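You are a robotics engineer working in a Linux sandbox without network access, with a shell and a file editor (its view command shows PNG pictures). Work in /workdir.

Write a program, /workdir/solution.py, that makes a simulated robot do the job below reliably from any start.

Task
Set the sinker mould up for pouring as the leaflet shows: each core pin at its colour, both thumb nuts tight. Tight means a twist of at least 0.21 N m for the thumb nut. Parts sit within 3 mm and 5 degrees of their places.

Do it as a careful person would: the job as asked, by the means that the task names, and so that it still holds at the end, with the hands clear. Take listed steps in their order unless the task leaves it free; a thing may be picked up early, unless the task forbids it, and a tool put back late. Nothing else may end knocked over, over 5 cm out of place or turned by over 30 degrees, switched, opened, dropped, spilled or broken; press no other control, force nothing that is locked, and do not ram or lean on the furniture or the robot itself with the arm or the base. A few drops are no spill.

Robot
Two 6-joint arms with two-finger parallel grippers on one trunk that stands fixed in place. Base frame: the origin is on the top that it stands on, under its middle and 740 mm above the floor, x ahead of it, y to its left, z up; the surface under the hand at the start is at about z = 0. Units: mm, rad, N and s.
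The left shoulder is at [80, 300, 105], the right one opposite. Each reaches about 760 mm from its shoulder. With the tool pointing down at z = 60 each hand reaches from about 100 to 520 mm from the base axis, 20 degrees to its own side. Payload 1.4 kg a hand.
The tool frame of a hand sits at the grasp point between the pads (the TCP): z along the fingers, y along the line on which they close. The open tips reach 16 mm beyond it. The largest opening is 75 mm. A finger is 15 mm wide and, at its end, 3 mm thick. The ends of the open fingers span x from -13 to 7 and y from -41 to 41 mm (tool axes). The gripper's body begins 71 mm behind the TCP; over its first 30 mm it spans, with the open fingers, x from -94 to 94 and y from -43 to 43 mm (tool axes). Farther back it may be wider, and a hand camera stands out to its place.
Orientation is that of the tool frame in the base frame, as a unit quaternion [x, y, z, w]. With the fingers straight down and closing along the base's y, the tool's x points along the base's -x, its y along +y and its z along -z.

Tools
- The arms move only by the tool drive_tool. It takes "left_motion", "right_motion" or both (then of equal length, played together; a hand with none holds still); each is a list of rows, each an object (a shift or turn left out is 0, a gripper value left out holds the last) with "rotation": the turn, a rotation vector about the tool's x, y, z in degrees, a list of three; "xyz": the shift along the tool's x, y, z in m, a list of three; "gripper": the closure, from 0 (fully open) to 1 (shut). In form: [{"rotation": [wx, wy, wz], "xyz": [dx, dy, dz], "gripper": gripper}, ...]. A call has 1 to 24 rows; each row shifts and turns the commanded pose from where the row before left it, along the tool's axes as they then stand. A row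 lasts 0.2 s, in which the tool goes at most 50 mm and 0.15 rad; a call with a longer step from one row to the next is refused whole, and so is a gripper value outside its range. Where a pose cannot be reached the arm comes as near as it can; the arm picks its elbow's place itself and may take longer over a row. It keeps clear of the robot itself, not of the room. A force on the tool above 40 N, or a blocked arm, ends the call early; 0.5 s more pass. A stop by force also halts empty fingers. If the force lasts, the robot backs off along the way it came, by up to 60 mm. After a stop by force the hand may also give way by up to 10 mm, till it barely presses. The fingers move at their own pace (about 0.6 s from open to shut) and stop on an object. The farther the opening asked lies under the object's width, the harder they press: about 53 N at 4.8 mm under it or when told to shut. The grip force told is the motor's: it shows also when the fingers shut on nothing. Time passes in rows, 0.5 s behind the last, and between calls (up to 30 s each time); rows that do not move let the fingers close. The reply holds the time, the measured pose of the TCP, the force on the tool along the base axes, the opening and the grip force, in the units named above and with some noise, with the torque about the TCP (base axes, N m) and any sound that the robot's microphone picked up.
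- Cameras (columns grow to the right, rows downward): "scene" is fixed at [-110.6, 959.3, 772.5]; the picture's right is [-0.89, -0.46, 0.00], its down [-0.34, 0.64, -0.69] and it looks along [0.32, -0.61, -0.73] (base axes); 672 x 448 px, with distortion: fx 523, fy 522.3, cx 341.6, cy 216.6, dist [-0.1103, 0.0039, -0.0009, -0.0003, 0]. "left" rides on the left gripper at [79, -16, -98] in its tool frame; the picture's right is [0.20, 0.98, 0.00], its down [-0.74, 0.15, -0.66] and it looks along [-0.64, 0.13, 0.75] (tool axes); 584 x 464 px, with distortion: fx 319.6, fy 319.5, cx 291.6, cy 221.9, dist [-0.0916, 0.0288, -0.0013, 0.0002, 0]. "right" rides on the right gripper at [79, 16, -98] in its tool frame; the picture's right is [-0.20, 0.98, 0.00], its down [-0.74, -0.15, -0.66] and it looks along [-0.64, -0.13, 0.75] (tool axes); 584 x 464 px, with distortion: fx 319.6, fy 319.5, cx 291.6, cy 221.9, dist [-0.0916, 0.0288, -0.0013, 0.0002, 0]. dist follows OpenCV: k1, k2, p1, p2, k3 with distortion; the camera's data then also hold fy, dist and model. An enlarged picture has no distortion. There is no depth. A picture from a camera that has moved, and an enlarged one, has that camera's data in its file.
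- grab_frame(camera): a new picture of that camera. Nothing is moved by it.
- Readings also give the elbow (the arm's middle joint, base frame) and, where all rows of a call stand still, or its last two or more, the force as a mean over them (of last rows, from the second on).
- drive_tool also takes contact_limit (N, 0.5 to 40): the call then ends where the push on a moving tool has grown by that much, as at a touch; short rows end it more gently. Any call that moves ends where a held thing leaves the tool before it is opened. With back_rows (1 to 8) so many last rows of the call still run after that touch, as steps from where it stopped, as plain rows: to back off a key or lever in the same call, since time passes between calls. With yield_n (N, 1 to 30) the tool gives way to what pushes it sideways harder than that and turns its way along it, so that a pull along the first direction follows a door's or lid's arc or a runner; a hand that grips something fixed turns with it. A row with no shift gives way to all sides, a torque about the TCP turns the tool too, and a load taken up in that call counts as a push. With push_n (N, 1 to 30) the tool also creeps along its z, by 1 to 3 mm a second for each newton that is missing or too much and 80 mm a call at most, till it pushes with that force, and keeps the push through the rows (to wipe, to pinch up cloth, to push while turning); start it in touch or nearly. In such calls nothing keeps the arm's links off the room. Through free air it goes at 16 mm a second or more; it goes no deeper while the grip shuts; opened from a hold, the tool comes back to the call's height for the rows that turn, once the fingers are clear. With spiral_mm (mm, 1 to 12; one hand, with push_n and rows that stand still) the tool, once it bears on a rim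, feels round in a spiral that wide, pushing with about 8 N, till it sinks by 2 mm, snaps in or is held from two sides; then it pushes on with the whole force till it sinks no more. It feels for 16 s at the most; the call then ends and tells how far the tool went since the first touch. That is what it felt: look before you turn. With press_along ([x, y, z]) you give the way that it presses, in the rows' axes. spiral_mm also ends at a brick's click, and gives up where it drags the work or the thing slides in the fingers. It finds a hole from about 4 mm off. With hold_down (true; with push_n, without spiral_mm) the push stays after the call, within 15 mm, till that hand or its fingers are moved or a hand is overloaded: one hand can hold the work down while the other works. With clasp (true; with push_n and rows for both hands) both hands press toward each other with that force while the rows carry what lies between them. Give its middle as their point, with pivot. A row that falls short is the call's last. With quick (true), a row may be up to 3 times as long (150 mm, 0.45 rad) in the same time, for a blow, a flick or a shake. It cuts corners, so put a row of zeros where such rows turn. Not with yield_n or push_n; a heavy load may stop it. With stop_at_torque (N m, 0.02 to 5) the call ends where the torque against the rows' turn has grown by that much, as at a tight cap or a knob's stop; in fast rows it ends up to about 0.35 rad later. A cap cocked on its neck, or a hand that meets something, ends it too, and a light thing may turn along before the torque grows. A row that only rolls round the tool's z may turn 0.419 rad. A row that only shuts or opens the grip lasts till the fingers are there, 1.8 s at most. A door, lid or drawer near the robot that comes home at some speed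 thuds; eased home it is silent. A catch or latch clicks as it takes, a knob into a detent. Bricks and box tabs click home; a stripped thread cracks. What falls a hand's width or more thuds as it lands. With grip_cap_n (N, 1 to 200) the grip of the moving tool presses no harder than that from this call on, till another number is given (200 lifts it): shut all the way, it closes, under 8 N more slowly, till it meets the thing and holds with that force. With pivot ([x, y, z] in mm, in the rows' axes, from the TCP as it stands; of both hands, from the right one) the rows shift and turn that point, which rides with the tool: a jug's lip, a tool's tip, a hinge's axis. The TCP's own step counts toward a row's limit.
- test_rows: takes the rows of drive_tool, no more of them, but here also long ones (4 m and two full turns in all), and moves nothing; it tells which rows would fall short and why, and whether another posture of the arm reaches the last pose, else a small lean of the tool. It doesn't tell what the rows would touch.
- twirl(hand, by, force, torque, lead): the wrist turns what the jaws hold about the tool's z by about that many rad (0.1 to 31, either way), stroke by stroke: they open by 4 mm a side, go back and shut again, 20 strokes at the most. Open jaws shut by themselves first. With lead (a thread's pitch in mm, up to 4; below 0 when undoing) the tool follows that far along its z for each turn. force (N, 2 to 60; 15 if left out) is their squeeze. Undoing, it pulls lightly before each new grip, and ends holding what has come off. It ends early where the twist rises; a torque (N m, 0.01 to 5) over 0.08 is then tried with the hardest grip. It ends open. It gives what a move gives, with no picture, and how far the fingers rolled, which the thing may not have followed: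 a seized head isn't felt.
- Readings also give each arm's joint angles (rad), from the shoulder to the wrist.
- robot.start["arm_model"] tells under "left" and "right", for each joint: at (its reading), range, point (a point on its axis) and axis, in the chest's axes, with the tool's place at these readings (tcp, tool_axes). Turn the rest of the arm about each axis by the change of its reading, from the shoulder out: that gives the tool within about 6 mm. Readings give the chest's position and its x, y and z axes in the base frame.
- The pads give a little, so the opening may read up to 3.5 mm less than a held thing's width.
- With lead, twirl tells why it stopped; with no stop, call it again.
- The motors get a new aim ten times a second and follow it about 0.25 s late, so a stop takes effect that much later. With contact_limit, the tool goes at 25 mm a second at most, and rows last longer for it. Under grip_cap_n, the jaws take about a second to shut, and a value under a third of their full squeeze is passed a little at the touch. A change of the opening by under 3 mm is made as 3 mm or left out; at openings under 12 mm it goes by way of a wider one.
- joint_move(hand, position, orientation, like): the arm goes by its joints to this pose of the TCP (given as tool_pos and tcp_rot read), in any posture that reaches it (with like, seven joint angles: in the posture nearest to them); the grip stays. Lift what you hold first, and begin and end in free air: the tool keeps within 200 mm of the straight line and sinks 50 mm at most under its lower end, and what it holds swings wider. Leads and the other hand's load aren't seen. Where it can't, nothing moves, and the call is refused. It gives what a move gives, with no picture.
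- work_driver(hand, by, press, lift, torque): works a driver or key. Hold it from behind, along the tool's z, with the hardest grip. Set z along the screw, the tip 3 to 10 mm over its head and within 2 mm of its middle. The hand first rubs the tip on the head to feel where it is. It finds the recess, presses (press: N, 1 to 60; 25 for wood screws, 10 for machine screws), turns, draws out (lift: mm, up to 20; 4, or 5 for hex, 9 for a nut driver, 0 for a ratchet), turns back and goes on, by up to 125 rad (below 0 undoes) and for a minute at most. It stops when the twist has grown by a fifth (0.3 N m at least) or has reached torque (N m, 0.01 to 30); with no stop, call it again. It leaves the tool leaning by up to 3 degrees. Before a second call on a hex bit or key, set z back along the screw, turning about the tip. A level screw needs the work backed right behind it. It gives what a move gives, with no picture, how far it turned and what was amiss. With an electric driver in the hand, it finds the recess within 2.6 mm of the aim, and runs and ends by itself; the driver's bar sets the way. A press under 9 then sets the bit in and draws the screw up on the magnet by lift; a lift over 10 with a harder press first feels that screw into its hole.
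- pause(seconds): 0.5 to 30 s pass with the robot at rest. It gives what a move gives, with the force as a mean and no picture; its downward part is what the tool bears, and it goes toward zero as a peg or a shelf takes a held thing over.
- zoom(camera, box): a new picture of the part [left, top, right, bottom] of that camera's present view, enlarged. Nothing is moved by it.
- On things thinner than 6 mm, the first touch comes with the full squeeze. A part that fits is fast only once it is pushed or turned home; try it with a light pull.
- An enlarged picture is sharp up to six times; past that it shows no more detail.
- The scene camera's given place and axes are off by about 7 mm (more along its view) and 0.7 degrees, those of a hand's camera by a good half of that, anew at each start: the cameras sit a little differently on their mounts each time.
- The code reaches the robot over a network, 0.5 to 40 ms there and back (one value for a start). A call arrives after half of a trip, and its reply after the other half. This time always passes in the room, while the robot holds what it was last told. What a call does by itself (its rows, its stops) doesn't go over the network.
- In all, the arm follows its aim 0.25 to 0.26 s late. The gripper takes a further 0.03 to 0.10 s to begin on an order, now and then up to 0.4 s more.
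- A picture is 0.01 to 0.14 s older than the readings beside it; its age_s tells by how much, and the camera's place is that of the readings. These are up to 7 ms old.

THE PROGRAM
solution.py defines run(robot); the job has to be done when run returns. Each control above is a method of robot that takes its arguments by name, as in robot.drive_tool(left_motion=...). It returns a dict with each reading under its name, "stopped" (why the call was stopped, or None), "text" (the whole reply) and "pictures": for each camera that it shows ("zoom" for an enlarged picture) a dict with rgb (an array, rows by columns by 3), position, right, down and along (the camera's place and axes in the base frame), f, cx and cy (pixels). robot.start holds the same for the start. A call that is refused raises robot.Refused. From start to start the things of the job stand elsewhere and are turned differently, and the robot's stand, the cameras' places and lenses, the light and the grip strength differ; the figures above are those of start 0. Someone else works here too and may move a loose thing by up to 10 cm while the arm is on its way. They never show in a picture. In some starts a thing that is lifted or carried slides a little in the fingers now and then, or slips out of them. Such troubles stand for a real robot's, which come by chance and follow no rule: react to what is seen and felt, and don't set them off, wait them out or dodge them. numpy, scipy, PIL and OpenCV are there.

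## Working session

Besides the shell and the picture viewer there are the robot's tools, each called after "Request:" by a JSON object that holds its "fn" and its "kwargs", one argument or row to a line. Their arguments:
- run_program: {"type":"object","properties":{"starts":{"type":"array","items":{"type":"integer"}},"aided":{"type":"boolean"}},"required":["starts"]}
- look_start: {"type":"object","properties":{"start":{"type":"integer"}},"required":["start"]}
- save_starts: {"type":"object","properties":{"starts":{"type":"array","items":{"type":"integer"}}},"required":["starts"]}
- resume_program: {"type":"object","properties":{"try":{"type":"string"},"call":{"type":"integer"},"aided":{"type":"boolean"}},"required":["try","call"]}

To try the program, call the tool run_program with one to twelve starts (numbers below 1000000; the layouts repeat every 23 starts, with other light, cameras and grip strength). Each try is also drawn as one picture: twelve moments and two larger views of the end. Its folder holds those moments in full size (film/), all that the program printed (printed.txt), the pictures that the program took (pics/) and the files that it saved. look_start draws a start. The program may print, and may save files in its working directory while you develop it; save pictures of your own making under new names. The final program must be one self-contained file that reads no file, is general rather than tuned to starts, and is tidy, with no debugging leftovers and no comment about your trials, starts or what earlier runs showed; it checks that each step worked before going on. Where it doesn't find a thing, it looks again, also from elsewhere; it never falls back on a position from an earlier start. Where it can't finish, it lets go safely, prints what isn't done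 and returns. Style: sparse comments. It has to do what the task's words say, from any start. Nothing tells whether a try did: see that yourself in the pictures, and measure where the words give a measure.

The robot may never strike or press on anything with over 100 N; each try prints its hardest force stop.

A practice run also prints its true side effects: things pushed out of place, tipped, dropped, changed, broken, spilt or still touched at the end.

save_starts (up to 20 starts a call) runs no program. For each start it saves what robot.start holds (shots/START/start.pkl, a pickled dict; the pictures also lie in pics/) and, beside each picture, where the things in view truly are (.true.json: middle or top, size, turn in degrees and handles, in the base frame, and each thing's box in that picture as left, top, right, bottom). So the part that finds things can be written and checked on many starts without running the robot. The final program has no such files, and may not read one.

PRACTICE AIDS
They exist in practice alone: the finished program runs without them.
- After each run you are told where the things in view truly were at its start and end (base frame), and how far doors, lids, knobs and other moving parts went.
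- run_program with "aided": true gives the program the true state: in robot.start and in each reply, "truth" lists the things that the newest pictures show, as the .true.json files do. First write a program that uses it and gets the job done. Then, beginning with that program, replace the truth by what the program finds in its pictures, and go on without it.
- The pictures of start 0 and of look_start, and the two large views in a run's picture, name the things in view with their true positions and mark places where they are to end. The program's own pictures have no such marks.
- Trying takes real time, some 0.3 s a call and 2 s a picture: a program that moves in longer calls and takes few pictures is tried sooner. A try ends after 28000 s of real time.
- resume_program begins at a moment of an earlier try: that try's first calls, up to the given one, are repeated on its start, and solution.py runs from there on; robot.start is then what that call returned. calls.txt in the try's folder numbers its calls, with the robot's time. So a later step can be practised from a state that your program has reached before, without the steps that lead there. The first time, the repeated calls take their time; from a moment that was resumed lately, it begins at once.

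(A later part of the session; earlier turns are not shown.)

```bash
cd /workdir && cat src/70_work.py src/80_job.py
```

```text
# ---------------------------------------------------------------- handling parts

def toe(arm):
    """The point of the load that meets the mould, in the tool frame."""
    return apply(arm.hold, (0, 0, 30 if arm.load.name in COLOURS else -arm.load.kind.rest))


def holding(arm):
    return arm.load is not None and -4 < arm.width - arm.grasp.width < 2


def pinched(thing, hold, grasp):
    """A part's pose in the tool frame once the pads have centred and squared it."""
    R, middle = hold[:3, :3], apply(hold, (0, 0, grasp.along))
    if thing.name == 'top':
        R = rot(np.cross(R[:, 1], (0, np.sign(R[1, 1]), 0))) @ R
    else:
        R = rot(np.cross(R[:, 2], unit(R[:, 2] * (1, 0, 1)))) @ R
    return pose(R, middle * (1, 0, 1)) @ shift(0, 0, -grasp.along)


class Carrier(Scout):
    """Finds, picks up, carries and puts down parts."""

    @contextmanager
    def attempt(self, tool):
        """A pose of the tool at which there is trouble is shunned from then on."""
        try:
            yield
        except Trouble:
            self.world.shunned.append(tool)
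            raise

    def work_area(self):
        return np.exp(-norm((SPOTS - apply(self.mould.T, (-50, -20, 0))) / (330, 380, 1)) ** 4)

    def lose(self, thing):
        """Forgets where a part was, and looks for it round there."""
        self.world.things.remove(thing)
        self.search(np.exp(-(norm(SPOTS - thing.at * (1, 1, 0)) / 140) ** 4), [thing.name], 3)

    def look_for(self, name):
        self.search(self.work_area(), [name], 7)
        if not self.world.loose(name):
            for arm in self.arms:
                with suppress(Trouble):
                    self.calibrate(arm)
            self.search(self.work_area() ** 0.25, [name], 9)
        if not self.world.loose(name):
            raise Trouble(f'no {name} is to be seen')

    def choose(self, slots):
        """The easiest part to take to one of these places: the part, the place and the plan."""
        pairs = [(thing, slot) for slot in slots for thing in self.world.loose(slot.name)]
        pairs = [pair for pair in pairs if pair[0].score > 0.6] or pairs
        for slack in SLACKS:
            planners = [Planner(self, thing, self.mould.T @ slot.T, slack) for thing, slot in pairs]
            plans = [planner.direct(planner.thing.T) for planner in planners]
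            for i, planner in enumerate(planners):
                least = min(plan.cost for plan in plans)
                if least > 9 and (plan := planner.by_stop(least)).room:
                    plans[i] = plan
            plan, pair = min(zip(plans, pairs), key=lambda option: option[0].cost)
            if plan.room:
                return *pair, plan
        self.lose(pairs[0][0])
        raise Trouble(f'there is no way to take the {pairs[0][0].name}')

    def approach(self, slots):
        """Brings an open hand over a part for one of these places, and sees that it is there."""
        for _ in range(8):
            for name in {slot.name for slot in slots}:
                if not any(thing.score > 0.6 for thing in self.world.loose(name)):
                    self.look_for(name)
            thing, slot, plan = self.choose(slots)
            arm = plan.room.arm
            if arm not in self.ready:
                self.calibrate(arm)
                continue
            self.rest(self.other(arm))
            with self.attempt(plan.pick):
                self.go(arm, above(arm, plan.pick, 45), plan.grasp.opening, plan.room.slack)
                if self.still_there(thing, plan, 20):
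                    arm.settle(arm.tool(above(arm, plan.pick, 17)), plan.grasp.pinch, 1.2)
                    if not self.eyes.finder(arm.name).steep(thing.at, 0.5) or self.still_there(thing, plan, 6):
                        return thing, slot, plan
        raise Trouble(f'the {slots[0].name} is not where it was seen')

    def still_there(self, thing, plan, reach):
        """Looks at the part under the hand and fits the plan to it; tells whether that still holds."""
        arm = plan.room.arm
        seen = self.examine(arm.name, thing, reach)
        if not seen.plain:
            self.rise(arm, 30)
            self.lose(thing)
            return False
        planned, hold = plan.pick, plan.grasp.hold
        thing.T = min(alike(thing.name, seen.T), key=lambda T: rows_between(planned, T @ inv(hold)))
        thing.score, plan.pick = max(thing.score, seen.score), thing.T @ inv(hold)
        off = between(planned, plan.pick)
        return (norm(off[:3]) < reach and norm(off[3:]) < 0.3 and strain(arm, plan.pick) < np.inf
                and crowding(plan.room, plan.pick, plan.grasp) < crowding(plan.room, planned, plan.grasp) + 2)

    def rise(self, arm, lift):
        tool = arm.tool()
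        arm.follow([above(arm, tool, z) for z in np.linspace(0, lift, 6)[1:]], 0.22)

    def pick(self, thing, plan):
        arm = plan.room.arm
        with self.attempt(plan.pick):
            if arm.glide(plan.pick, plan.grasp.pinch, 0.1)[2] > 3:
                raise Trouble(f'the fingers do not get down to the {thing.name}')
            arm.grip(0, grip_cap_n=7)
            arm.grip(0, grip_cap_n=200)
            arm.load, arm.grasp, arm.origin = thing, plan.grasp, thing.T
            arm.hold = pinched(thing, inv(arm.tool()) @ thing.T, plan.grasp)
            self.see_load(arm, lifted=False)
        self.rise(arm, 45)

    def see_load(self, arm, lifted=True):
        """Measures how the part sits in the fingers; once lifted, it may have slid."""
        thing, tool = arm.load, arm.tool()
        if not holding(arm):
            raise Trouble(f'the {thing.name} is not in the fingers')
        thing.T = tool @ arm.hold
        view = self.eyes.close(arm.name, thing.span, 10)
        ways = freedoms(tool @ shift(*arm.grasp.pinch), thing.at)

        def look(play, reach):
            return locate(view, thing.name, thing.T, (ways * play) @ (ways * play).T, reach)
        seen = look((3, 1, 0.5, 0.008, 0.01, 0.012), 4)
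        if lifted:
            slid = look((1.5, 0.3, 4, 0.008, 0.1, 0.012), 8)
            if norm(seen.at - thing.at) > 0.7 or slid.score > seen.score + 0.08:
                seen = slid
        if seen.score > 0.35:
            thing.T, arm.hold = seen.T, inv(tool) @ seen.T
        return seen

    def hover(self, arm, goal, lift):
        """Carries the load to over its goal; gives the goal turned as the hand holds it."""
        thing = arm.load
        for slack in np.repeat(SLACKS, 2):
            _, tool = best_tool(self.room(arm, slack=slack), thing.name, shift(0, 0, 2) @ goal,
                                replace(arm.grasp, play=8), hold=arm.hold)
            if tool is not None:
                with suppress(Trouble), self.attempt(tool):
                    self.go(arm, above(arm, tool, lift + 15), slack=slack)
                    arm.follow([above(arm, tool, lift - 2)], 0.25)
                    return shift(0, 0, -2) @ tool @ arm.hold
                if arm.drift == np.inf or not holding(arm):
                    break
        raise Trouble(f'there is no way to set the {thing.name} down')

    def let_go(self, arm, play):
        thing, arm.load = arm.load, None
        thing.T = arm.tool() @ arm.hold
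        arm.relax()
        arm.grip(max(13, arm.grasp.width + play))
        self.rise(arm, 45)

    def lay_down(self, arm, place):
        thing = arm.load
        place = self.hover(arm, place, 15)
        self.see_load(arm)
        tool = place @ inv(arm.hold)
        with self.attempt(tool):
            arm.settle(shift(0, 0, 5) @ tool, arm.hold[:3, 3], 1.5)
            arm.glide(tool, arm.hold[:3, 3], 0.05, 0.015, 1.5)
        self.let_go(arm, 15)
        thing.T = place

    def fetch(self, slots):
        """Picks up a part in a grasp that can take it to one of these places."""
        for _ in range(5):
            thing, slot, plan = self.approach(slots)
            self.pick(thing, plan)
            if plan.grasp.aside:
                self.put_aside(plan.room.arm)
            elif plan.stop is None:
                return plan.room.arm, slot
            else:
                self.lay_down(plan.room.arm, plan.stop)
        raise Trouble(f'the {thing.name} cannot be brought round')

    def put_aside(self, arm):
        """Puts the load down where it is easy to take again. A dowel held aslant is stood on its end."""
        def options():
            for place in free_places(room, thing, thing.upright or standing, tcp):
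                again = best_tool(room, thing.name, place, thing.kind.grasp, 6)[0]
                tips = product((0.1, 0.16), SPINS[::2]) if standing else [(0, 0)]
                for tip, spin in tips if again < 6 else ():
                    T = shift(0, 0, 3 * tip) @ place @ pose(rz(spin) @ ry(tip))
                    cost, tool = best_tool(room, thing.name, T, replace(arm.grasp, play=18), 16, arm.hold)
                    if tool is not None:
                        yield cost + again + 25 * tip + norm(T[:3, 3] - tcp) / 100, T

        self.rise(arm, max(10, 90 - arm.tool()[2, 3]))
        thing, tcp = arm.load, arm.tool()[:3, 3]
        standing = thing.name == 'dowel' and arm.grasp.aside
        room = self.room(arm, slack=1)
        _, place = min(islice(options(), 100), key=lambda option: option[0], default=(0, arm.origin))
        if place is arm.origin:
            self.world.shunned.append(place @ inv(arm.hold))
        self.lay_down(arm, place)

    def free_hands(self):
        """After a mishap: puts down what is held, and lifts the hands off the work."""
        for arm in self.arms * 3:
            with suppress(Trouble):
                if arm.drift == np.inf:
                    arm.regain()
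                if holding(arm):
                    self.put_aside(arm)
                elif arm.load or arm.tool()[2, 3] < 100:
                    thing, arm.load = arm.load, None
                    arm.grip(min(OPEN, arm.width + 8))
                    self.rise(arm, max(10, 110 - arm.tool()[2, 3]))
                    if thing:
                        thing.T = arm.tool() @ arm.hold
                        self.lose(thing)


# ---------------------------------------------------------------- the job

TAPS = np.array([0.6 * np.sqrt(i) * rz(2.4 * i)[:2, 0] for i in range(18)])
SHAFT = np.array([(0, 0, 22), (0, 0, 70)])
NUT = KINDS['nut'].grasp
TIGHT, FIRM = 0.45, 0.34  # N m as read, of which the joints' friction takes up to 0.1


def in_groove(T, place, within=(0.75, 1.5, 2)):
    """Whether a pin at T, in the mould's frame, lies in its place."""
    off = apply(T, SHAFT) - apply(place, SHAFT)
    return np.all(abs(off) < within)


def excess(T, slot):
    """How far a part at T, in the mould's frame, stands over its place."""
    return Thing(slot.name, T).span[:, 2].max() - slot.span[:, 2].max()


def seated(T, slot):
    if slot.name in COLOURS:
        return in_groove(T, slot.T)
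    return excess(T, slot) < {'dowel': 1.4, 'top': 1.8, 'spacer': 3, 'nut': 2.2}[slot.name]


def nearest(arm, arc):
    return np.argmin([abs(q[5] - arm.q[5]) for q in arc])


def leaflet(colours):
    """The places of each step's parts, in the mould's frame."""
    return {'dowels': [Thing('dowel', shift(*hole, 27)) for hole in HOLES],
            'core pins': [Thing(colour, lying((0, 1, 0), (x, -45, PARTING))) for colour, x in zip(colours, GROOVES)],
            'top half': [Thing('top', shift(0, 0, 34))],
            'spacers': [Thing('spacer', shift(*stud, 47)) for stud in STUDS],
            'thumb nuts': [Thing('nut', shift(*stud, 59.5)) for stud in STUDS]}


class Job(Carrier):
    def __init__(self, robot):
        super().__init__(robot)
        self.steps = leaflet(COLOURS)

    def survey(self):
        for arm in self.arms:
            self.rest(arm)
        self.find_mould()
        self.calibrate(min(self.arms, key=lambda arm: norm(arm.foot[:3, 3] - apply(self.mould.T, (-60, 0, 0)))))
        self.search(self.work_area(), PARTS + BOARDS, 6)
        self.world.surveyed = True
        self.steps = leaflet(self.read_marks())

    def read_marks(self):
        """The colours of the marks, in the order of the grooves."""
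        spots = [apply(self.mould.T, frame(x - 6, x + 6, -71, -68, 8.4, 2)[:, :3]) for x in GROOVES]
        arm, votes = self.ready[0], np.zeros((3, 3))
        for _ in range(6):
            view = self.hide_things(self.eyes.close(arm.name, np.vstack(spots), 40), self.world.named(*COLOURS))
            for i, points in enumerate(spots):
                if view.sees(points).mean() > 0.4:
                    votes[i] += [has_tint(view.shade(points), colour) for colour in COLOURS]
            *_, second, best = sorted((votes[range(3), order].sum(), order) for order in permutations(range(3)))
            if best[0] > second[0] and (votes[range(3), best[1]] > 0).sum() > 1:
                return [COLOURS[i] for i in best[1]]
            self.rest(self.other(arm))
            self.go_to_best(arm, lambda finder: finder.sees(np.vstack(spots)).all()
                            * unit(finder.eye - spots[1][0]) @ self.mould.T[:3, :3] @ (0, -0.4, 1))
        raise Trouble('the colour marks cannot be read')

    def mould_here(self, arm):
        """The mould's pose by this arm's readings in its present posture."""
        if arm.load:
            arm.load.T = arm.tool() @ arm.hold
        view = self.eyes.wide(arm.name)
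        seen = self.see_mould(view, 0.3)
        if seen and seen.score > 0.7 and not arm.load and not self.shut:
            self.sight(view, seen)
            return arm.camera() @ inv(view.T) @ seen.T
        return seen.T if seen else self.mould.T

    def line_up(self, arm, place, height):
        """Brings the load to that height over its place; gives the tool's pose at the place."""
        self.see_load(arm)
        for turn in range(3):
            tool = self.mould_here(arm) @ place @ inv(arm.hold)
            miss = apply(arm.tool(), toe(arm)) - apply(tool, toe(arm)) - height * UP
            if turn and norm(miss * (1, 1, 0.3)) < 0.6:
                break
            arm.settle(shift(0, 0, height) @ tool, toe(arm), 0.6)
        return tool

    def pass_catch(self, arm, tool, height):
        """Lowers the load past that height; taps round the place where it catches."""
        for aside in TAPS:
            goal = shift(*aside, height - 4.5) @ tool
            if aside.any():
                arm.glide(shift(0, 0, 7) @ goal, toe(arm), 0.1)
            miss = arm.glide(goal, toe(arm), 0.08)
            if arm.load.name == 'dowel':
                miss = arm.press(goal, toe(arm), 9)
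            if miss[2] < 2.2:
                return shift(*aside, 0) @ tool
        raise Trouble(f'the {arm.load.name} does not go in')

    def bed_pin(self, arm, tool, place):
        for _ in range(6):
            arm.glide(tool, toe(arm), 0.05, 0.015, press=1.5)
            self.see_load(arm)
            if in_groove(inv(self.mould_here(arm)) @ arm.load.T, place):
                return
            tool = self.line_up(arm, place, 4)

    def insert(self, arm, slot, place):
        name, catches = slot.name, slot.kind.catches
        tool = self.line_up(arm, place, catches[0] + 3)
        if name in COLOURS:
            self.bed_pin(arm, tool, place)
            return
        for height in catches:
            tool = self.pass_catch(arm, tool, height)
        if name == 'nut':
            self.start_thread(arm, tool @ arm.hold)
        elif name == 'dowel':
            for force in (15, 22):
                arm.press(tool, toe(arm), force)
        elif not any(arm.press(tool, toe(arm), force)[2] < 3 for force in (5, 9)):
            raise Trouble(f'the {name} does not go down')

    def arc(self, arm, T, hold):
        """The longest run of postures that turn a nut at T clockwise."""
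        room = self.room(arm, [t for t in self.world.named('nut', 'spacer') if norm(t.at - T[:3, 3]) < 40], 1)
        runs = [[]]
        for spin in np.arange(0, -11, -0.12):
            q = arm.joints(T @ pose(rz(spin)) @ inv(hold))
            if q is not None and abs(q[5]) < 1.9 and room.at(q, 48) > 10:
                runs[-1].append(q)
            else:
                runs.append([])
        arc = max(runs, key=len)
        if len(arc) < 4:
            raise Trouble('there is no room to turn the nut')
        return arc

    def turn_to(self, arm, arc, index, pace):
        here = nearest(arm, arc)
        arm.follow([arc[i] for i in np.linspace(here, index, abs(here - index) + 1).round().astype(int)], pace)

    def start_thread(self, arm, T):
        self.turn_to(arm, self.arc(arm, shift(0, 0, 10) @ T, arm.hold), 0, 0.6)
        arm.grip(0, grip_cap_n=12)
        arm.follow(self.arc(arm, shift(0, 0, 7) @ T, arm.hold), 0.6, press=3)

    def set_in(self, arm, slot):
        """Inserts the load and lets it go. What has caught or fallen there is left for a look."""
        try:
            goal = self.hover(arm, self.mould.T @ slot.T, slot.kind.catches[0] + 12)
            with self.attempt(goal @ inv(arm.hold)):
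                self.insert(arm, slot, inv(self.mould.T) @ goal)
        except Trouble:
            arm.regain()
            off = between(self.mould.T @ slot.T, arm.tool() @ arm.hold)
            depth = slot.kind.catches[0] - off[2]
            caught = slot.name in ('dowel', 'nut') and depth > 3
            if norm(off[:2]) > 10 or depth < -8 or holding(arm) and not caught:
                raise
        self.let_go(arm, 9)

    def see_placed(self, arm, thing, slot):
        """Looks at a part that should be at its place; gives its pose in the mould's frame."""
        mould = self.mould_here(arm)
        if slot.name in COLOURS:
            expected, doubt, turns = mould @ slot.T, spread(3, 0.6, 0.02, 0.05), (-0.06, -0.03, 0, 0.03, 0.06)
        else:
            expected, doubt, turns = mould @ shift(0, 0, 2) @ slot.T, spread(0.4, 5, 0.005, 0.005), (0,)
        view = self.eyes.close(arm.name, Thing(slot.name, expected).span, 14)
        seen = locate(view, slot.name, expected, doubt, 7, turns, dowel_head if slot.name == 'dowel' else None)
        T = inv(mould) @ seen.T
        if seen.score < 0.45 or norm((T[:3, 3] - slot.at)[:2]) > 2.5 or excess(T, slot) < -2.5:
            raise Trouble(f'the {slot.name} is not at its place')
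        thing.T = seen.T
        return T

    def look_over(self, arm, slots):
        """Goes to another posture from which the hand sees these places well."""
        points = apply(self.mould.T, np.vstack([slot.span for slot in slots]))
        self.go_to_best(arm, lambda finder: finder.sees(points).all() * finder.scale(points).min()
                        * finder.sees(apply(self.mould.T, MOULD_SPAN)).mean())

    def push_home(self, arm, thing, force):
        """Presses on a dowel's head with the shut fingertips."""
        end = (1, 0, TIP)
        head = shift(*apply(thing.T, (0, 0, 14)))
        _, tool = best_tool(self.room(arm, [thing], 1), 'dowel', head, Grasp(0, end, play=0))
        if tool is None:
            raise Trouble('there is no way to press on the dowel')
        self.go(arm, above(arm, tool, 30), 0, 1)
        arm.settle(shift(0, 0, 4) @ tool, end, 0.7)
        arm.glide(shift(0, 0, -2) @ tool, end, 0.05, 0.01)
        arm.press(shift(0, 0, -2) @ tool, end, force)
        self.rise(arm, 35)
        arm.grip(thing.kind.grasp.opening)

    def stroke(self, arm, arc):
        """Turns a nut along the arc with a grip that can slip; tells whether it ran freely."""
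        self.turn_to(arm, arc, 0, 0.9)
        arm.grip(0, grip_cap_n=16)
        ran = False
        with suppress(Trouble):
            arm.follow(arc, 0.7, press=1.5, stop_at_torque=0.12)
            arm.relax()
            ran = True
        arm.grip(NUT.opening)
        if arm.drift > 300:
            arm.regain()
        return ran

    def wring(self, arm, arc):
        """Twists a nut with the full grip; gives the twist that it has borne."""
        index = max(0, len(arc) // 2 - 3)
        self.turn_to(arm, arc, index, 0.9)
        arm.settle(arm.tool(arc[index]), NUT.pinch, 1.)
        arm.grip(0, grip_cap_n=10)
        arm.grip(0, grip_cap_n=200)
        arm.relax()
        start, twists, room = arm.tool(), [0.] * 4, min(0.7, abs(arc[-1][5] - arc[index][5]) - 0.1)
        while np.mean(twists[-4:]) < TIGHT and len(twists) < 60 and between(start, arm.tool())[5] > -room:
            arm.wring(apply(start, NUT.pinch), np.clip(TIGHT + 0.07 - arm.twist, -0.1, 0.25))
            twists.append(arm.twist)
        arm.relax()
        arm.grip(NUT.opening)
        return np.mean(twists[-4:])

    def tighten(self, arm, thing, slot):
        """Runs a nut down its stud stroke by stroke, and twists it tight."""
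        arc = self.arc(arm, shift(*thing.at[:2], slot.at[2]), NUT.hold)
        self.go(arm, above(arm, arm.tool(arc[nearest(arm, arc)]), 35), NUT.opening, 1)
        heights = [excess(self.see_placed(arm, thing, slot), slot)]
        arc = self.arc(arm, shift(*thing.at[:2], slot.at[2]), NUT.hold)
        arm.glide(arm.tool(arc[nearest(arm, arc)]), NUT.pinch)
        low, twists = heights[0] < 1.2, [0.]
        for _ in range(200 // len(arc) * 4):
            if low:
                twists.append(self.wring(arm, arc))
                if twists[-1] >= TIGHT or min(twists[-2:]) >= FIRM:
                    self.rise(arm, 45)
                    return
            ran = self.stroke(arm, arc)
            heights.append(excess(self.see_placed(arm, thing, slot), slot))
            low = heights[-1] < 2.2 and (not ran or heights[-2] - heights[-1] < 0.25)
        raise Trouble('the nut does not come tight')

    def finish(self, arm, thing, slot):
        """Sees that a part sits in its place; sends a dowel or a nut home."""
        there = False
        for force in (28, 34, 38, 44, 44):
            try:
                T, there = self.see_placed(arm, thing, slot), True
                if slot.name == 'nut':
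                    self.tighten(arm, thing, slot)
                elif slot.name == 'dowel' and not seated(T, slot):
                    self.push_home(arm, thing, force)
                else:
                    return seated(T, slot)
                if seated(self.see_placed(arm, thing, slot), slot):
                    return True
            except Trouble:
                self.free_hands()
            self.look_over(arm, [slot])
        if there:
            raise Impasse(f'a {slot.name} does not go home')
        self.lose(thing)
        raise Trouble(f'the {slot.name} is not at its place')

    def check_pins(self):
        """Sees that no core pin has been pushed out of its groove."""
        def stays(slot):
            with suppress(Trouble):
                return in_groove(self.see_placed(arm, copy(slot), slot), slot.T, (1.5, 2.4, 3.5))

        arm, slots = self.ready[0], self.steps['core pins']
        self.rest(self.other(arm))
        for _ in range(3):
            self.look_over(arm, slots)
            slots = [slot for slot in slots if not stays(slot)]
            if not slots:
                return
        for slot in slots:
            for thing in (slot, *self.world.named(slot.name)):
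                thing.placed = False
        raise Trouble('a core pin has left its groove')

    def confirm(self, arm, thing, slot):
        if not self.finish(arm, thing, slot):
            if slot.name == 'top':
                self.put_aside(self.fetch([slot])[0])
            raise Trouble(f'the {slot.name} does not sit right')
        thing.T, thing.placed, slot.placed = self.mould.T @ slot.T, True, True

    def install(self, slots):
        """Puts a part in one of these places."""
        if slots[0].name == 'top':
            self.check_pins()
        arm, slot = self.fetch(slots)
        thing = arm.load
        self.set_in(arm, slot)
        self.confirm(arm, thing, slot)

    def undone(self):
        return [step for step, slots in self.steps.items() if not all(slot.placed for slot in slots)]

    def assemble(self):
        mishaps = []
        while undone := self.undone():
            try:
                self.install([slot for slot in self.steps[undone[0]] if not slot.placed])
            except Trouble as trouble:
                mishaps.append((undone[0], str(trouble)))
                if mishaps.count(mishaps[-1]) > 5 or len(mishaps) > 30:
                    raise
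                self.free_hands()
                if any(arm.load for arm in self.arms):
                    raise

    def work(self):
        try:
            self.survey()
            self.assemble()
            print('The mould is set up.')
        except (Trouble, Impasse) as reason:
            print(f'Not done: {", ".join(self.undone())} ({reason}).')
            self.free_hands()
        for arm in self.arms:
            self.rest(arm)


def run(robot):
    Job(robot).work()
```

```bash
cd /workdir && sed -n 94,126p runs/022_start31/log.txt | cut -c1-260; echo; sed -n 82,135p runs/022_start43/log.txt | cut -c1-260; cat dev/log.py
```

```text
[176 197s] plan dowel[350.2 -93.1  14. ] z[-0.    0.01  1.  ] s0.64 [54. 13. 27.] left 3.69 slack 0 grasp [ 9. 10. 18.  0.] z [ 0.05 -0.18 -0.98] q [ 0.92  0.95  0.76  1.25  1.46 -0.32] stop None
[179 202s] go left [346. -89.  77.] [ 0.92  0.93  0.63  1.38  1.46 -0.32] err [-2.5  0.4 -1.5]
[180 202s] examine left dowel[350.2 -93.1  14. ] z[-0.    0.01  1.  ] s0.64 -> dowel[345.8 -90.5  22. ] z[-0.02  0.    1.  ] s0.59
[182 205s]   glide z 58.32 miss [ 0.66  1.01 -0.1 ] ()  F [-5.9, 7.5, -2.9]
[184 209s]   glide z 58.32 miss [-1.39 -0.79 -0.98] ()  F [-1.6, 2.9, -0.6]
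[186 212s]   glide z 58.32 miss [-0.14  0.77  0.02] ()  F [0.8, -1.1, 1.8]
[187 212s] examine left dowel[345.8 -90.5  22. ] z[-0.02  0.    1.  ] s0.64 -> dowel[346.7 -90.6  22. ] z[-0.01  0.    1.  ] s0.67
[189 217s]   glide z 41.33 miss [-0.03 -0.32 -0.29] (0.1,)  F [-1.1, 1.3, -1.1]
[192 220s] load 0.49 w 8.80 [ 0.18  1.05 20.71] [-0.157, -0.012, -0.987]
[198 231s] go left [337. -47.  89.] [0.83 0.7  0.99 1.44 1.69 1.66] err [-0.7  0.5 -0.2]
[201 233s] load 0.44 w 8.80 [-0.15  0.61 20.95] [-0.149, -0.005, -0.989]
[202 233s] see_mould left 0.77 [ 0.84  0.32  0.83 -0.11 -0.32  0.03]
[204 236s]   glide z 64.69 miss [ 0.36  0.09 -0.05] ()  F [-0.8, 0.3, -0.6]
[205 236s] see_mould left 0.77 [ 0.41  0.14  0.73 -0.08 -0.25 -0.02]
[207 240s]   glide z 64.55 miss [-0.21 -0.51  1.09] ()  F [-1.1, 1.7, -1.2]
[209 244s]   glide z 64.55 miss [-0.14 -0.58  0.06] ()  F [-0.3, 0.2, -0.4]
[210 244s] see_mould left 0.76 [ 0.02 -0.15  0.69 -0.1  -0.33 -0.08]
[212 247s]   glide z 57.05 miss [0.53 0.42 0.78] (0.08,)  F [-0.4, -0.5, 1.2]
[214 253s]   press z 57.05 miss [ 0.08 -0.17  0.77] 9 F [0.5, -0.3, 0.5]
[216 258s]   press z 48.55 miss [-0.16 -0.59  5.33] 15 F [-3.3, 3.7, 1.3]
[218 264s]   press z 48.55 miss [ 0.36 -0.28  5.22] 22 F [0.9, -0.8, 2.3]
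[223 268s] see_mould left 0.77 [ 0.65  0.36  0.5  -0.13 -0.23  0.04]
[224 268s] placed dowel 0.51 [-2.9  -5.44 -9.1   0.68 -0.38 -0.  ]
[224 268s] MISHAP free_hands
[232 281s] go left [246.  46. 129.] [ 1.4   0.35  1.77  1.48  2.32 -1.51] err [-0.6 -1.1 -1. ]
[233 281s] see_mould left 0.80 [-2.22 -0.02 -0.35  0.37  0.02 -0.27]
[234 281s] placed dowel 0.31 [-1.93  0.69 -9.01 -0.06 -0.23 -0.  ]
[234 281s] MISHAP free_hands
[236 284s] go left [287. -64. 124.] [ 1.23  0.65  1.05  1.48  1.93 -1.43] err [-1.4  1.1 -0.5]
[237 284s] see_mould left 0.80 [ 0.29  0.87  0.25 -0.09 -0.04  0.18]
[238 284s] placed dowel 0.51 [-0.36 -1.4   0.2   0.24  0.22  0.  ]
[238 284s] DONE
[238 284s] ===== ['red', 'yellow', 'blue']

[133 163s] plan dowel[387.4 641.4  14. ] z[ 0.01 -0.01  1.  ] s0.83 [-54.  13.  27.] left 1.13 slack 0 grasp [ 9.  0. 18.  0.] z [-0.01  0.01 -1.  ] q [-0.89  0.83  1.02  1.31  1.58  1.75] stop None
[136 169s] go left [386. 641.  79.] [-0.89  0.8   0.88  1.44  1.58  1.75] err [-0.6  0.9  0.8]
[137 169s] examine left dowel[387.4 641.4  14. ] z[ 0.01 -0.01  1.  ] s0.83 -> dowel[385.9 641.7  14. ] z[-0.01 -0.    1.  ] s0.83
[139 173s]   glide z 50.52 miss [-0.2   0.28  0.24] ()  F [-0.3, 0.2, -0.7]
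[140 173s] examine left dowel[385.9 641.7  14. ] z[-0.01 -0.    1.  ] s0.83 -> dowel[386.5 641.1  14. ] z[-0.02 -0.    1.  ] s0.76
[142 177s]   glide z 33.52 miss [-0.13 -0.06 -0.5 ] (0.1,)  F [-1.1, -1.3, -0.2]
[145 180s] load 0.68 w 8.20 [ 0.49  0.7  18.61] [-0.004, 0.001, -1.0]
[153 195s] go left [294. 413.  86.] [-0.3   0.05  1.93  1.18  1.56 -1.05] err [ 0.4 -1.2 -2.1]
[156 196s] load 0.67 w 8.20 [ 0.65  0.7  18.36] [-0.002, 0.0, -1.0]
[157 196s] see_mould left 0.83 [ 1.72  1.37 -0.16 -0.   -0.27  0.02]
[159 200s]   glide z 61.26 miss [ 1.06 -0.55 -1.09] ()  F [0.4, 0.7, 0.3]
[161 204s]   glide z 61.26 miss [ 0.03  0.15 -0.41] ()  F [-0.2, 0.7, 0.2]
[162 204s] see_mould left 0.83 [ 1.82  2.08 -0.08  0.06 -0.25  0.09]
[164 208s]   glide z 53.89 miss [-0.76 -0.7   2.29] (0.08,)  F [-1.6, 0.0, 0.5]
[166 213s]   press z 53.89 miss [-0.71 -0.81  2.27] 9 F [1.4, -0.2, 1.1]
[168 217s]   glide z 60.89 miss [-0.82 -0.93  0.49] (0.1,)  F [0.1, -0.4, 0.0]
[170 220s]   glide z 53.89 miss [-1.19 -1.27  2.24] (0.08,)  F [0.5, 0.0, 1.2]
[172 226s]   press z 53.89 miss [-1.24 -1.28  2.33] 9 F [-0.6, 0.4, 0.2]
[174 229s]   glide z 60.89 miss [-0.34 -1.6   0.68] (0.1,)  F [-2.5, -1.0, -2.1]
[176 233s]   glide z 53.89 miss [-1.81 -1.03  2.33] (0.08,)  F [-0.5, -0.2, 0.0]
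[178 238s]   press z 53.89 miss [-1.34 -1.82  2.12] 9 F [-4.3, -0.4, 0.0]
[180 244s]   press z 45.39 miss [-1.77 -0.78 10.14] 15 F [-0.6, -1.7, 4.8]
[182 249s]   press z 45.39 miss [-1.82 -0.44 10.  ] 22 F [1.4, -0.5, 7.4]
[187 254s] see_mould left 0.80 [ 1.77  1.19  0.1   0.09 -0.4  -0.03]
[188 254s] placed dowel 0.41 [-0.19 -0.46 -4.12  0.1  -0.01 -0.  ]
[188 254s] MISHAP free_hands
[193 263s] go left [237. 355. 115.] [-1.21  0.22  2.39  1.45  0.6   0.59] err [-1.  -0.4 -0.1]
[194 263s] see_mould left 0.75 [-0.3   3.75 -1.13 -0.19  0.26  0.47]
[195 263s] placed dowel 0.36 [ -1.02  -0.23 -17.94   0.01  -0.05  -0.  ]
[195 263s] MISHAP free_hands
[197 266s] go left [179. 382. 134.] [-1.49 -0.21  2.29  1.48  0.85  0.24] err [-0.3  0.9  0.7]
[198 266s] see_mould left 0.84 [-0.24  0.29  0.45 -0.14 -0.12  0.33]
[199 266s] placed dowel 0.35 [ 0.23  0.06 -7.35 -0.09  0.03  0.  ]
[199 266s] MISHAP free_hands
[201 270s] go left [236. 353. 116.] [-1.21  0.23  2.38  1.45  0.61  0.58] err [-1.3 -0.5 -1.2]
[202 270s] see_mould left 0.76 [-0.01 -0.2  -0.28 -0.23  0.21  0.08]
[203 270s] placed dowel 0.36 [  0.23  -0.33 -14.29   0.04   0.14   0.  ]
[203 270s] MISHAP free_hands
[205 273s] go left [179. 381. 133.] [-1.49 -0.21  2.29  1.48  0.84  0.24] err [ 0.   0.4 -0.2]
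[206 273s] see_mould left 0.84 [-0.31 -0.06  0.03 -0.09 -0.05  0.19]
[207 273s] placed dowel 0.35 [ 0.13 -0.06 -7.57 -0.02  0.08 -0.  ]
[207 273s] MISHAP free_hands
[209 276s] go left [236. 353. 116.] [-1.21  0.22  2.38  1.45  0.61  0.59] err [-0.5 -0.4 -0.4]
[209 276s] LOSE dowel[293.7 415.6  37. ] z[-0.   -0.01  1.  ] s0.83
[211 280s] go left [330. 468. 319.] [-0.87 -0.06  1.27  1.49  1.19  1.58] err [-1.7 -0.5  0.1]
[214 280s] examine left dowel[313.6 407.1  14. ] z[0.01 0.01 1.  ] s0.60 -> dowel[313.5 407.1  14. ] z[0.01 0.01 1.  ] s0.47
[226 297s] go left [160. 678. 242.] [-1.69  0.31  1.31  1.48  0.8   1.74] err [ 0.7 -0.4 -1.8]
[232 297s] TROUBLE in install the dowel is not at its place
[232 297s] MISHAP free_hands
[232 297s] ===== ['dowel']
[232 297s] LOOK_FOR dowel
[234 303s] go left [116. 656. 256.] [-1.84  0.17  1.47  1.48  0.71  1.82] err [-0.1 -0.5 -1.2]
[239 303s] examine left spacer[209.5 337.7   5. ] z[-0. -0.  1.] s0.47 -> spacer[209.6 337.3   5. ] z[ 0. -0.  1.] s0.27
[251 303s] examine scene spacer[ -6.2 810.3   5. ] z[ 0. -0.  1.] s0.45 -> spacer[ -7.2 813.    5. ] z[ 0.01 -0.    1.  ] s0.44


# ================================================================ development only
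import pickle, time, traceback, functools
np.set_printoptions(precision=2, suppress=True, linewidth=200)
LOG = None; T0 = time.time(); CALLS = []; PICS = []; TRUTH = {}; STATE = {'clock': 0, 'n': 0}
def log(*a):
    global LOG
    if LOG is None: LOG = open('log.txt', 'w')
    print(f"[{STATE['n']} {STATE['clock']:.0f}s]", *[f'{x:.2f}' if isinstance(x, (float, np.floating)) else x for x in a], file=LOG, flush=True)
class Rec:
    def __init__(s, robot): s.r = robot; s.start = robot.start; s.Refused = robot.Refused
    def __getattr__(s, name):
        def f(**k):
            STATE['n'] += 1
            if name == 'test_rows':
                r = s.r.test_rows(**k)
                if 'every row' not in r['text']: log('TEST_ROWS', r['text'][:200])
                return r
            try: r = getattr(s.r, name)(**k)
            except s.Refused as e:
                log('REFUSED', name, str(e)[:300]); raise
            STATE['clock'] = r.get('clock', STATE['clock']); STATE['last'] = r
            odd = [l for l in r.get('text', '').split('\n') if 'sound' in l.lower() or 'heard' in l.lower()]
            if odd: log('SOUND', odd)
            if r.get('stopped'): log('STOPPED', name, r['stopped'])
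            CALLS.append((STATE['n'], name, k, {a: b for a, b in r.items() if a != 'pictures'}))
            return r
        return f
_take = Eyes.view
def take(self, camera, picture):
    v = _take(self, camera, picture); v.n = STATE['n']
    if picture is self.lenses[camera]: return v
    PICS.append(dict(n=v.n, camera=camera, T=v.T.copy(), wood=v.wood, q={a.name: a.q.copy() for a in self.rig.arms.values()},
                     width={a.name: a.width for a in self.rig.arms.values()}, errors=self.rig.errors.copy()))
    return v
Eyes.view = take
def extra(job): pass
def show(t):
    return 'None' if t is None else f"{t.name}{t.at.round(1)} z{t.T[:3,2].round(2)} s{t.score:.2f}"
def after(cls, name, fn):
    old = getattr(cls, name)
    def new(self, *a, **k):
        try: r = old(self, *a, **k)
        except Trouble as e:
            log('TROUBLE in', name, e); raise
        fn(self, r, *a, **k); return r
    setattr(cls, name, new)
after(Scout, 'see_mould', lambda s, r, v, *a: log('see_mould', v.camera, *(('None',) if r is None else (r.score, between(s.mould.T, r.T) * np.repeat([1, 57.3], 3)))))
after(Scout, 'go', lambda s, r, arm, q, *a, **k: log('go', arm.name, arm.tool()[:3, 3].round(), arm.q, 'err', between(arm.tool(q), arm.tool())[:3].round(1)))
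def dump(job):
    h = np.clip(job.world.height, 0, 300) / 300 * 255
    im = cv2.resize(cv2.applyColorMap(h.astype(np.uint8), cv2.COLORMAP_TURBO), None, fx=4, fy=4, interpolation=cv2.INTER_NEAREST)
    for t in job.world.things:
        for b in t.kind.solids:
            P = (apply(t.T, hull(b))[:, :2] - GRID[0, 0, :2] + 5) * .4
            cv2.polylines(im, [cv2.convexHull(P[:, ::-1].astype(np.int32))], True, (255, 255, 255), 1)
    cv2.imwrite('map.png', im[::-1, ::-1])
    pickle.dump(dict(calls=CALLS, pics=PICS, things=[(t.name, t.T, t.score, t.placed) for t in job.world.things], height=job.world.height, bare=job.world.bare,
                     start={k: v for k, v in job.robot.start.items() if k != 'pictures'}, errors=job.rig.errors, cov=job.rig.cov, first=job.rig.first, sightings=job.rig.sightings), open('log.pkl', 'wb'))
    log('real', time.time() - T0, 'cpu', time.process_time())
DEG = np.repeat([1, 57.3], 3)
after(Scout, 'examine', lambda s, r, c, g, reach: log('examine', c, show(g), '->', show(r)))
after(Carrier, 'choose', lambda s, r, slots: log('plan', show(r[0]), r[1].at, r[2].room.arm.name, r[2].cost, 'slack', r[2].room.slack, 'grasp', np.array([r[2].grasp.along, np.degrees(r[2].grasp.tilt), r[2].grasp.play, r[2].grasp.aside]), 'z', r[2].pick[:3, 2], 'q', r[2].room.arm.joints(r[2].pick), 'stop', None if r[2].stop is None else r[2].stop[:2, 3]))
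after(Carrier, 'see_load', lambda s, r, arm, *a, **k: log('load', r.score, 'w', arm.width, arm.hold[:3, 3], arm.hold[:3, 2].round(3).tolist()))
after(Arm, 'glide', lambda s, r, T, *a, **k: log('  glide z', T[2, 3], 'miss', r, a[1:], k.get('press', ''), 'F', STATE['last'][s.name + '_wrist_force']))
after(Arm, 'press', lambda s, r, T, p, f: log('  press z', T[2, 3], 'miss', r, f, 'F', STATE['last'][s.name + '_wrist_force']))
after(Job, 'survey', lambda s, r: [log('have', show(t)) for t in s.world.things])
after(Job, 'read_marks', lambda s, r: log('marks', r))
def before(cls, name, fn):
    old = getattr(cls, name)
    def new(self, *a, **k):
        fn(self, *a, **k); return old(self, *a, **k)
    setattr(cls, name, new)
_loc = locate
def locate(*a, **k):
    STATE['seen'] = r = _loc(*a, **k); return r
_mh = Job.mould_here
def mh(s, arm):
    STATE['mould'] = r = _mh(s, arm); return r
Job.mould_here = mh
_sp = Job.see_placed
def sp(s, arm, thing, slot):
    try: return _sp(s, arm, thing, slot)
    finally: log('placed', slot.name, STATE['seen'].score, between(slot.T, inv(STATE['mould']) @ STATE['seen'].T) * DEG)
Job.see_placed = sp
before(Job, 'install', lambda s, slots: log('=====', [t.name for t in slots]))
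after(Job, 'install', lambda s, r, slots: log('DONE'))
for m in ('insert', 'tighten', 'push_home', 'put_aside'): after(Job, m, lambda *a: None)
before(Job, 'free_hands', lambda s: log('MISHAP free_hands'))
before(Job, 'lose', lambda s, t: log('LOSE', show(t)))
before(Job, 'look_for', lambda s, n: log('LOOK_FOR', n))
before(Job, 'lay_down', lambda s, arm, p: log('LAY', arm.load.name, p[:3, 3], p[:3, 2]))
before(Job, 'push_home', lambda s, arm, t, f: log('PUSH_HOME', f))
before(Job, 'calibrate', lambda s, arm: log('CALIBRATE', arm.name))
after(Job, 'stroke', lambda s, r, arm, arc: log('stroke', r, len(arc), 'q6', arc[0][5], arm.q[5], arc[-1][5], 'off', arm.tool()[:3, 3] - arm.tool(arc[0])[:3, 3]))
after(Arm, 'wring', lambda s, r, p, t: log('  wr', s.twist, np.degrees(heading(s.tool()[:, 0])), STATE['last'][s.name + '_wrist_force'], np.degrees(s.aim - s.q)[5]))
after(Job, 'wring', lambda s, r, *a: log('wring', r))
def run(robot):
    job = Job(Rec(robot))
    try: job.work(); extra(job)
    except Exception: log(traceback.format_exc()); print('CRASH')
    dump(job)
```

```bash
cd /workdir && cat src/30_arms.py
```

```text
# ---------------------------------------------------------------- arms

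PLAY = np.radians([0.15, 0.35, 0.35, 0.25, 0.2, 0.2])  # by how much friction lets a joint trail
STIFFNESS = np.array([80e3, 80e3, 80e3, 10e3, 10e3, 10e3])


def twists(axes, origins, point):
    return np.hstack([np.cross(axes, point - origins), axes]).T


def freedoms(T, point):
    """How a point shifts and turns as the frame that carries it is nudged."""
    R = T[:3, :3]
    return np.hstack([np.vstack([R, 0 * R]), twists(R.T, T[:3, 3], point)])


def rows_between(A, B):
    d = between(A, B)
    return max(norm(d[:3]) / 49, norm(d[3:]) / 0.147)


def densified(path, step):
    legs = [np.linspace(a, b, int(abs(b - a).max() / step) + 2)[1:] for a, b in zip(path, path[1:])]
    return np.vstack([path[0], *legs])


class Arm:
    """An arm, with the errors of its joint readings, of its foot and of its camera's mount."""

    def __init__(self, robot, name):
        self.robot, self.name, self.side = robot, name, SIDES[name]
        self.foot = shift(60, 300 * self.side, 0)
        self.error = np.zeros(18)
        self.home = np.delete(robot.start[f'{name}_joint angles'], 2)
        self.refit()
        self.read(robot.start)
        told = inv(self.nominal(self.q)) @ camera_pose(robot.start['pictures'][name])
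        self.mount = pose(told[:3, :3], (78.56, -16.3 * self.side, -97.8))
        self.aim, self.sag = self.q, np.zeros(6)
        self.drift = np.inf  # rows since the commanded pose was last set outright
        self.load = self.hold = self.grasp = self.origin = None

    def refit(self):
        """Places the foot, taking the readings of the TCP's position to be right in the home posture."""
        told, true = (links(self.side, self.home + error)[-1][:3, 3] for error in (0, self.error[:6]))
        self.base = self.foot @ nudge(self.error[6:12]) @ shift(*told - true)

    def nominal(self, q):
        return self.foot @ links(self.side, q)[-1]

    def frames(self, q):
        return self.base @ np.array(links(self.side, q + self.error[:6]))

    def tool(self, q=None):
        return self.frames(self.q if q is None else q)[-1]

    def guarded(self, q):
        shoulder, upper_arm = self.foot @ links(self.side, q)[:2]
        return np.vstack(list(map(carry, (np.eye(4), self.foot, shoulder, upper_arm), GUARDED)))

    def camera(self, q=None):
        return self.tool(q) @ self.mount @ nudge(self.error[12:])

    def jacobian(self, q, point):
        F = self.frames(q)[:6]
        signs = np.array([-self.side, 1, 1, 1, -self.side, -self.side])[:, None]
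        return twists(signs * F[range(6), :3, (2, 1, 1, 1, 0, 2)], F[:, :3, 3], point)

    def joints(self, T):
        q = solve_joints(self.side, inv(self.base) @ T)
        if q is not None:
            q = q - self.error[:6]
            if np.all(q > JOINT_LOW + 0.035) and np.all(q < JOINT_HIGH - 0.035):
                return q
        return None

    def read(self, reply):
        """Takes the readings; the tool's pose refines the coarser joint angles."""
        def get(key):
            return np.array(reply[f'{self.name}_{key}'], float)
        q = np.delete(get('joint angles'), 2)
        told = pose(Rotation.from_quat(get('tcp_rot')).as_matrix(), get('tool_pos'))
        J = self.jacobian(q, self.tool(q)[:3, 3])
        weighted = J.T * np.repeat([1e-4, 1], 3)
        self.q = q + np.linalg.solve(weighted @ J + np.eye(6), weighted @ between(self.nominal(q), told))
        self.width, self.twist = float(get('gripper_width')), get('ft_torque')[2]

    def call(self, control, **options):
        """Runs a control that may leave the commanded pose anywhere near the measured one."""
        try:
            reply = getattr(self.robot, control)(**options)
        except self.robot.Refused as refusal:
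            raise Trouble(str(refusal)) from refusal
        self.read(reply)
        self.aim, self.drift = self.q, np.inf
        if reply['stopped']:
            raise Trouble(reply['stopped'])

    def lead(self, q, press=0.):
        """How far the aim has to lie from q to bear the load and press down with that force."""
        T = self.tool(q) @ self.hold if self.load else self.tool(q)
        lift = (self.load.kind.weight if self.load else 0) - press
        return self.sag + lift * self.jacobian(q, T[:3, 3])[2] / STIFFNESS

    def jump(self, q):
        """Goes by the joints, which sets the commanded pose outright."""
        self.sag = np.zeros(6)
        aim = np.clip(q + self.lead(q), JOINT_LOW + 0.01, JOINT_HIGH - 0.01)
        T = self.nominal(aim)
        self.call('joint_move', hand=self.name, position=T[:3, 3].tolist(), like=np.insert(aim, 2, 0).tolist(),
                  orientation=Rotation.from_matrix(T[:3, :3]).as_quat().tolist())
        self.aim, self.drift = aim, 0

    def regain(self):
        """Takes the arm up again where a stop has left it."""
        self.call('pause', seconds=1.)
        self.jump(self.q)

    def drive(self, aims, width=None, **options):
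        aims = np.clip(aims, JOINT_LOW, JOINT_HIGH)
        poses = [self.nominal(self.aim)]
        for a, b in zip([self.aim, *aims], aims):
            n = int(rows_between(poses[-1], self.nominal(b)) * 1.05) + 1
            poses += [self.nominal(q) for q in np.linspace(a, b, n + 1)[1:]]
        rows = [{'xyz': (S[:3, 3] / 1000).tolist(), 'rotation': np.degrees(rotvec(S[:3, :3])).tolist()}
                for S in (inv(A) @ B for A, B in zip(poses, poses[1:]))]
        if width is not None:
            rows[0]['gripper'] = float(np.clip(1 - width / OPEN, 0, 1))
        drift = self.drift + len(rows)
        for i in range(0, len(rows), 24):
            motion = {self.name + '_motion': rows[i:i + 24]}
            with suppress(self.robot.Refused):
                if len(rows) > 3 and 'would meet' in self.robot.test_rows(**motion)['text']:
                    raise Trouble('the arm would meet the robot')
            self.call('drive_tool', **motion, **options)
        self.aim, self.drift = aims[-1], drift

    def grip(self, width, **options):
        self.drive([self.aim] * 2, width, **options)

    def eased(self, path, pace, press=0.):
        """Aims that ease along a path of joint angles, each joint led by its friction."""
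        dense = densified([self.q, *path], 0.03)
        tools = [self.nominal(q) for q in dense]
        way = np.cumsum([0] + [rows_between(A, B) + 1e-6 for A, B in zip(tools, tools[1:])])
        n = int(way[-1] / pace) + 3
        steps = np.minimum(np.minimum(np.arange(n), np.arange(n)[::-1]) + 1, 3)
        marks = np.cumsum([0, *steps]) / steps.sum() * way[-1]
        stations = np.column_stack([np.interp(marks, way, angles) for angles in dense.T])
        aims, ahead = [], np.zeros(6)
        for last, q in zip(stations, stations[1:]):
            ahead = np.clip(ahead + 2 * (q - last), -PLAY, PLAY)
            aims.append(q + ahead + self.lead(q, press))
        return aims

    def rocked(self, q, point, size, press=0.):
        """Aims that rock the hand about a point, less and less, to shake the joints' friction off."""
        J = self.jacobian(q, apply(self.tool(q), point))
        axis = size * self.frames(q)[0][:3, :3] @ (0.8, 1, 0.3)
        swing = np.clip(np.linalg.lstsq(J, np.r_[0, 0, 0, axis], rcond=None)[0], -2 * size, 2 * size)
        return [q + self.lead(q, press) + swing * (-1) ** i * share
                for i, share in enumerate(np.r_[np.linspace(1, 0.1, 11), 0])]

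    def follow(self, path, pace, width=None, press=0., **options):
        aims = self.eased(path, pace, press)
        self.drive(aims + aims[-1:] * 2, width, **options)

    def line_to(self, T):
        start = self.tool()
        d = between(start, T)
        path = [self.joints(moved(start, d * s)) for s in np.linspace(0, 1, int(norm(d[:3]) / 12) + 2)[1:]]
        if path[-1] is None:
            raise Trouble('out of reach')
        return [q for q in path if q is not None]

    def glide(self, T, point, pace=0.2, rock=0.025, press=0.):
        """Goes straight to T; gives by how much that point of the hand misses its place."""
        path = self.line_to(T)
        self.drive(self.eased(path, pace) + self.rocked(path[-1], point, rock, press))
        return apply(self.tool(), point) - apply(T, point)

    def press(self, T, point, force):
        """Presses straight down towards T with that force and eases off; gives the miss."""
        q = self.line_to(T)[-1]
        ramp = [q + self.lead(q, share * force) for share in np.linspace(0, 1, 6)]
        self.drive(ramp + self.rocked(q, point, 0.015, force) + ramp[::-1])
        return apply(self.tool(), point) - apply(T, point)

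    def wring(self, point, torque):
        """Adds a clockwise torque (N m) about the upright through that point."""
        self.drive([self.aim - 1000 * torque * self.jacobian(self.q, point)[5] / STIFFNESS] * 3)

    def relax(self):
        self.drive([self.q + self.sag] * 2)

    def settle(self, T, point, within):
        """Glides to T in free air, and learns how far the joints rest from their aim."""
        for _ in range(3):
            miss = self.glide(T, point)
            self.sag = np.clip(self.sag + 0.75 * (self.joints(T) - self.q), -0.03, 0.03)
            if norm(miss * (1, 1, 0.5)) < within:
                break
        return miss


# ---------------------------------------------------------------- calibration

ARM_DOUBT = np.r_[np.radians([1.5, 0.8, 0.8, 2, 2, 2]), np.repeat([3, 0.009, 4, 0.006], 3)]
DOUBT = np.r_[ARM_DOUBT, ARM_DOUBT, np.repeat([10, 0.012], 3), 1e3, 1e3, 10]
BACKLASH = 0.0015


class Rig:
    """Fits the errors of arms and cameras, and the mould's place, to all sightings of the mould."""

    def __init__(self, robot):
        self.arms = {name: Arm(robot, name) for name in SIDES}
        self.scene = camera_pose(robot.start['pictures']['scene'])
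        self.errors = np.zeros(len(DOUBT))
        self.share = {'left': slice(0, 18), 'right': slice(18, 36), 'scene': slice(36, 42)}
        for name, arm in self.arms.items():
            arm.error = self.errors[self.share[name]]
        self.cov = np.diag(DOUBT ** 2)
        self.sightings, self.first = [], None

    def camera(self, name, q):
        return self.arms[name].camera(q) if name in SIDES else self.scene @ nudge(self.errors[36:42])

    @property
    def mould(self):
        x, y, turn = self.errors[42:]
        return moved(self.first, np.array([x, y, 0, 0, 0, turn]))

    def influence(self, name, q, point):
        """How the errors displace a thing seen at that point, and the noise on top of that."""
        H = np.zeros((6, len(DOUBT)))
        lens = freedoms(self.camera(name, q), point)
        noise = spread(0.15, 0.15, 0.001, 0.001)
        if name in SIDES:
            arm = self.arms[name]
            J = arm.jacobian(q, point)
            lens = np.hstack([J, freedoms(arm.foot, point), lens])
            lens[:3, :6] -= arm.jacobian(arm.home, arm.tool(arm.home)[:3, 3])[:3]
            noise = noise + J @ J.T * BACKLASH ** 2
        H[:, self.share[name]] = lens
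        if self.first is not None:
            H[:, 42:] = -freedoms(shift(*self.mould[:3, 3]), point)[:, (0, 1, 5)]
        return H, noise

    def count(self, name):
        return sum(sighting[0] == name for sighting in self.sightings)

    def doubt(self, name, q, point):
        H, noise = self.influence(name, q, point)
        return H @ self.cov @ H.T + noise

    def sight(self, view, seen):
        if self.first is None:
            self.first = pose(rz(heading(seen.T[:, 0])), seen.at * (1, 1, 0))
        self.sightings.append((view.camera, view.q, inv(view.T) @ seen.T, 2 * seen.cov))
        for turn in range(3):
            information, pull = np.diag(DOUBT ** -2), self.errors / DOUBT ** 2
            for name, q, relative, cov in self.sightings:
                T = self.camera(name, q) @ relative
                H, noise = self.influence(name, q, T[:3, 3])
                miss, weight = between(self.mould, T), np.linalg.inv(cov + noise)
                if turn:
                    weight /= 1 + miss @ weight @ miss / 30
                information += H.T @ weight @ H
                pull += H.T @ weight @ miss
            self.cov = np.linalg.inv(information)
            self.errors -= self.cov @ pull
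            for arm in self.arms.values():
                arm.refit()
```

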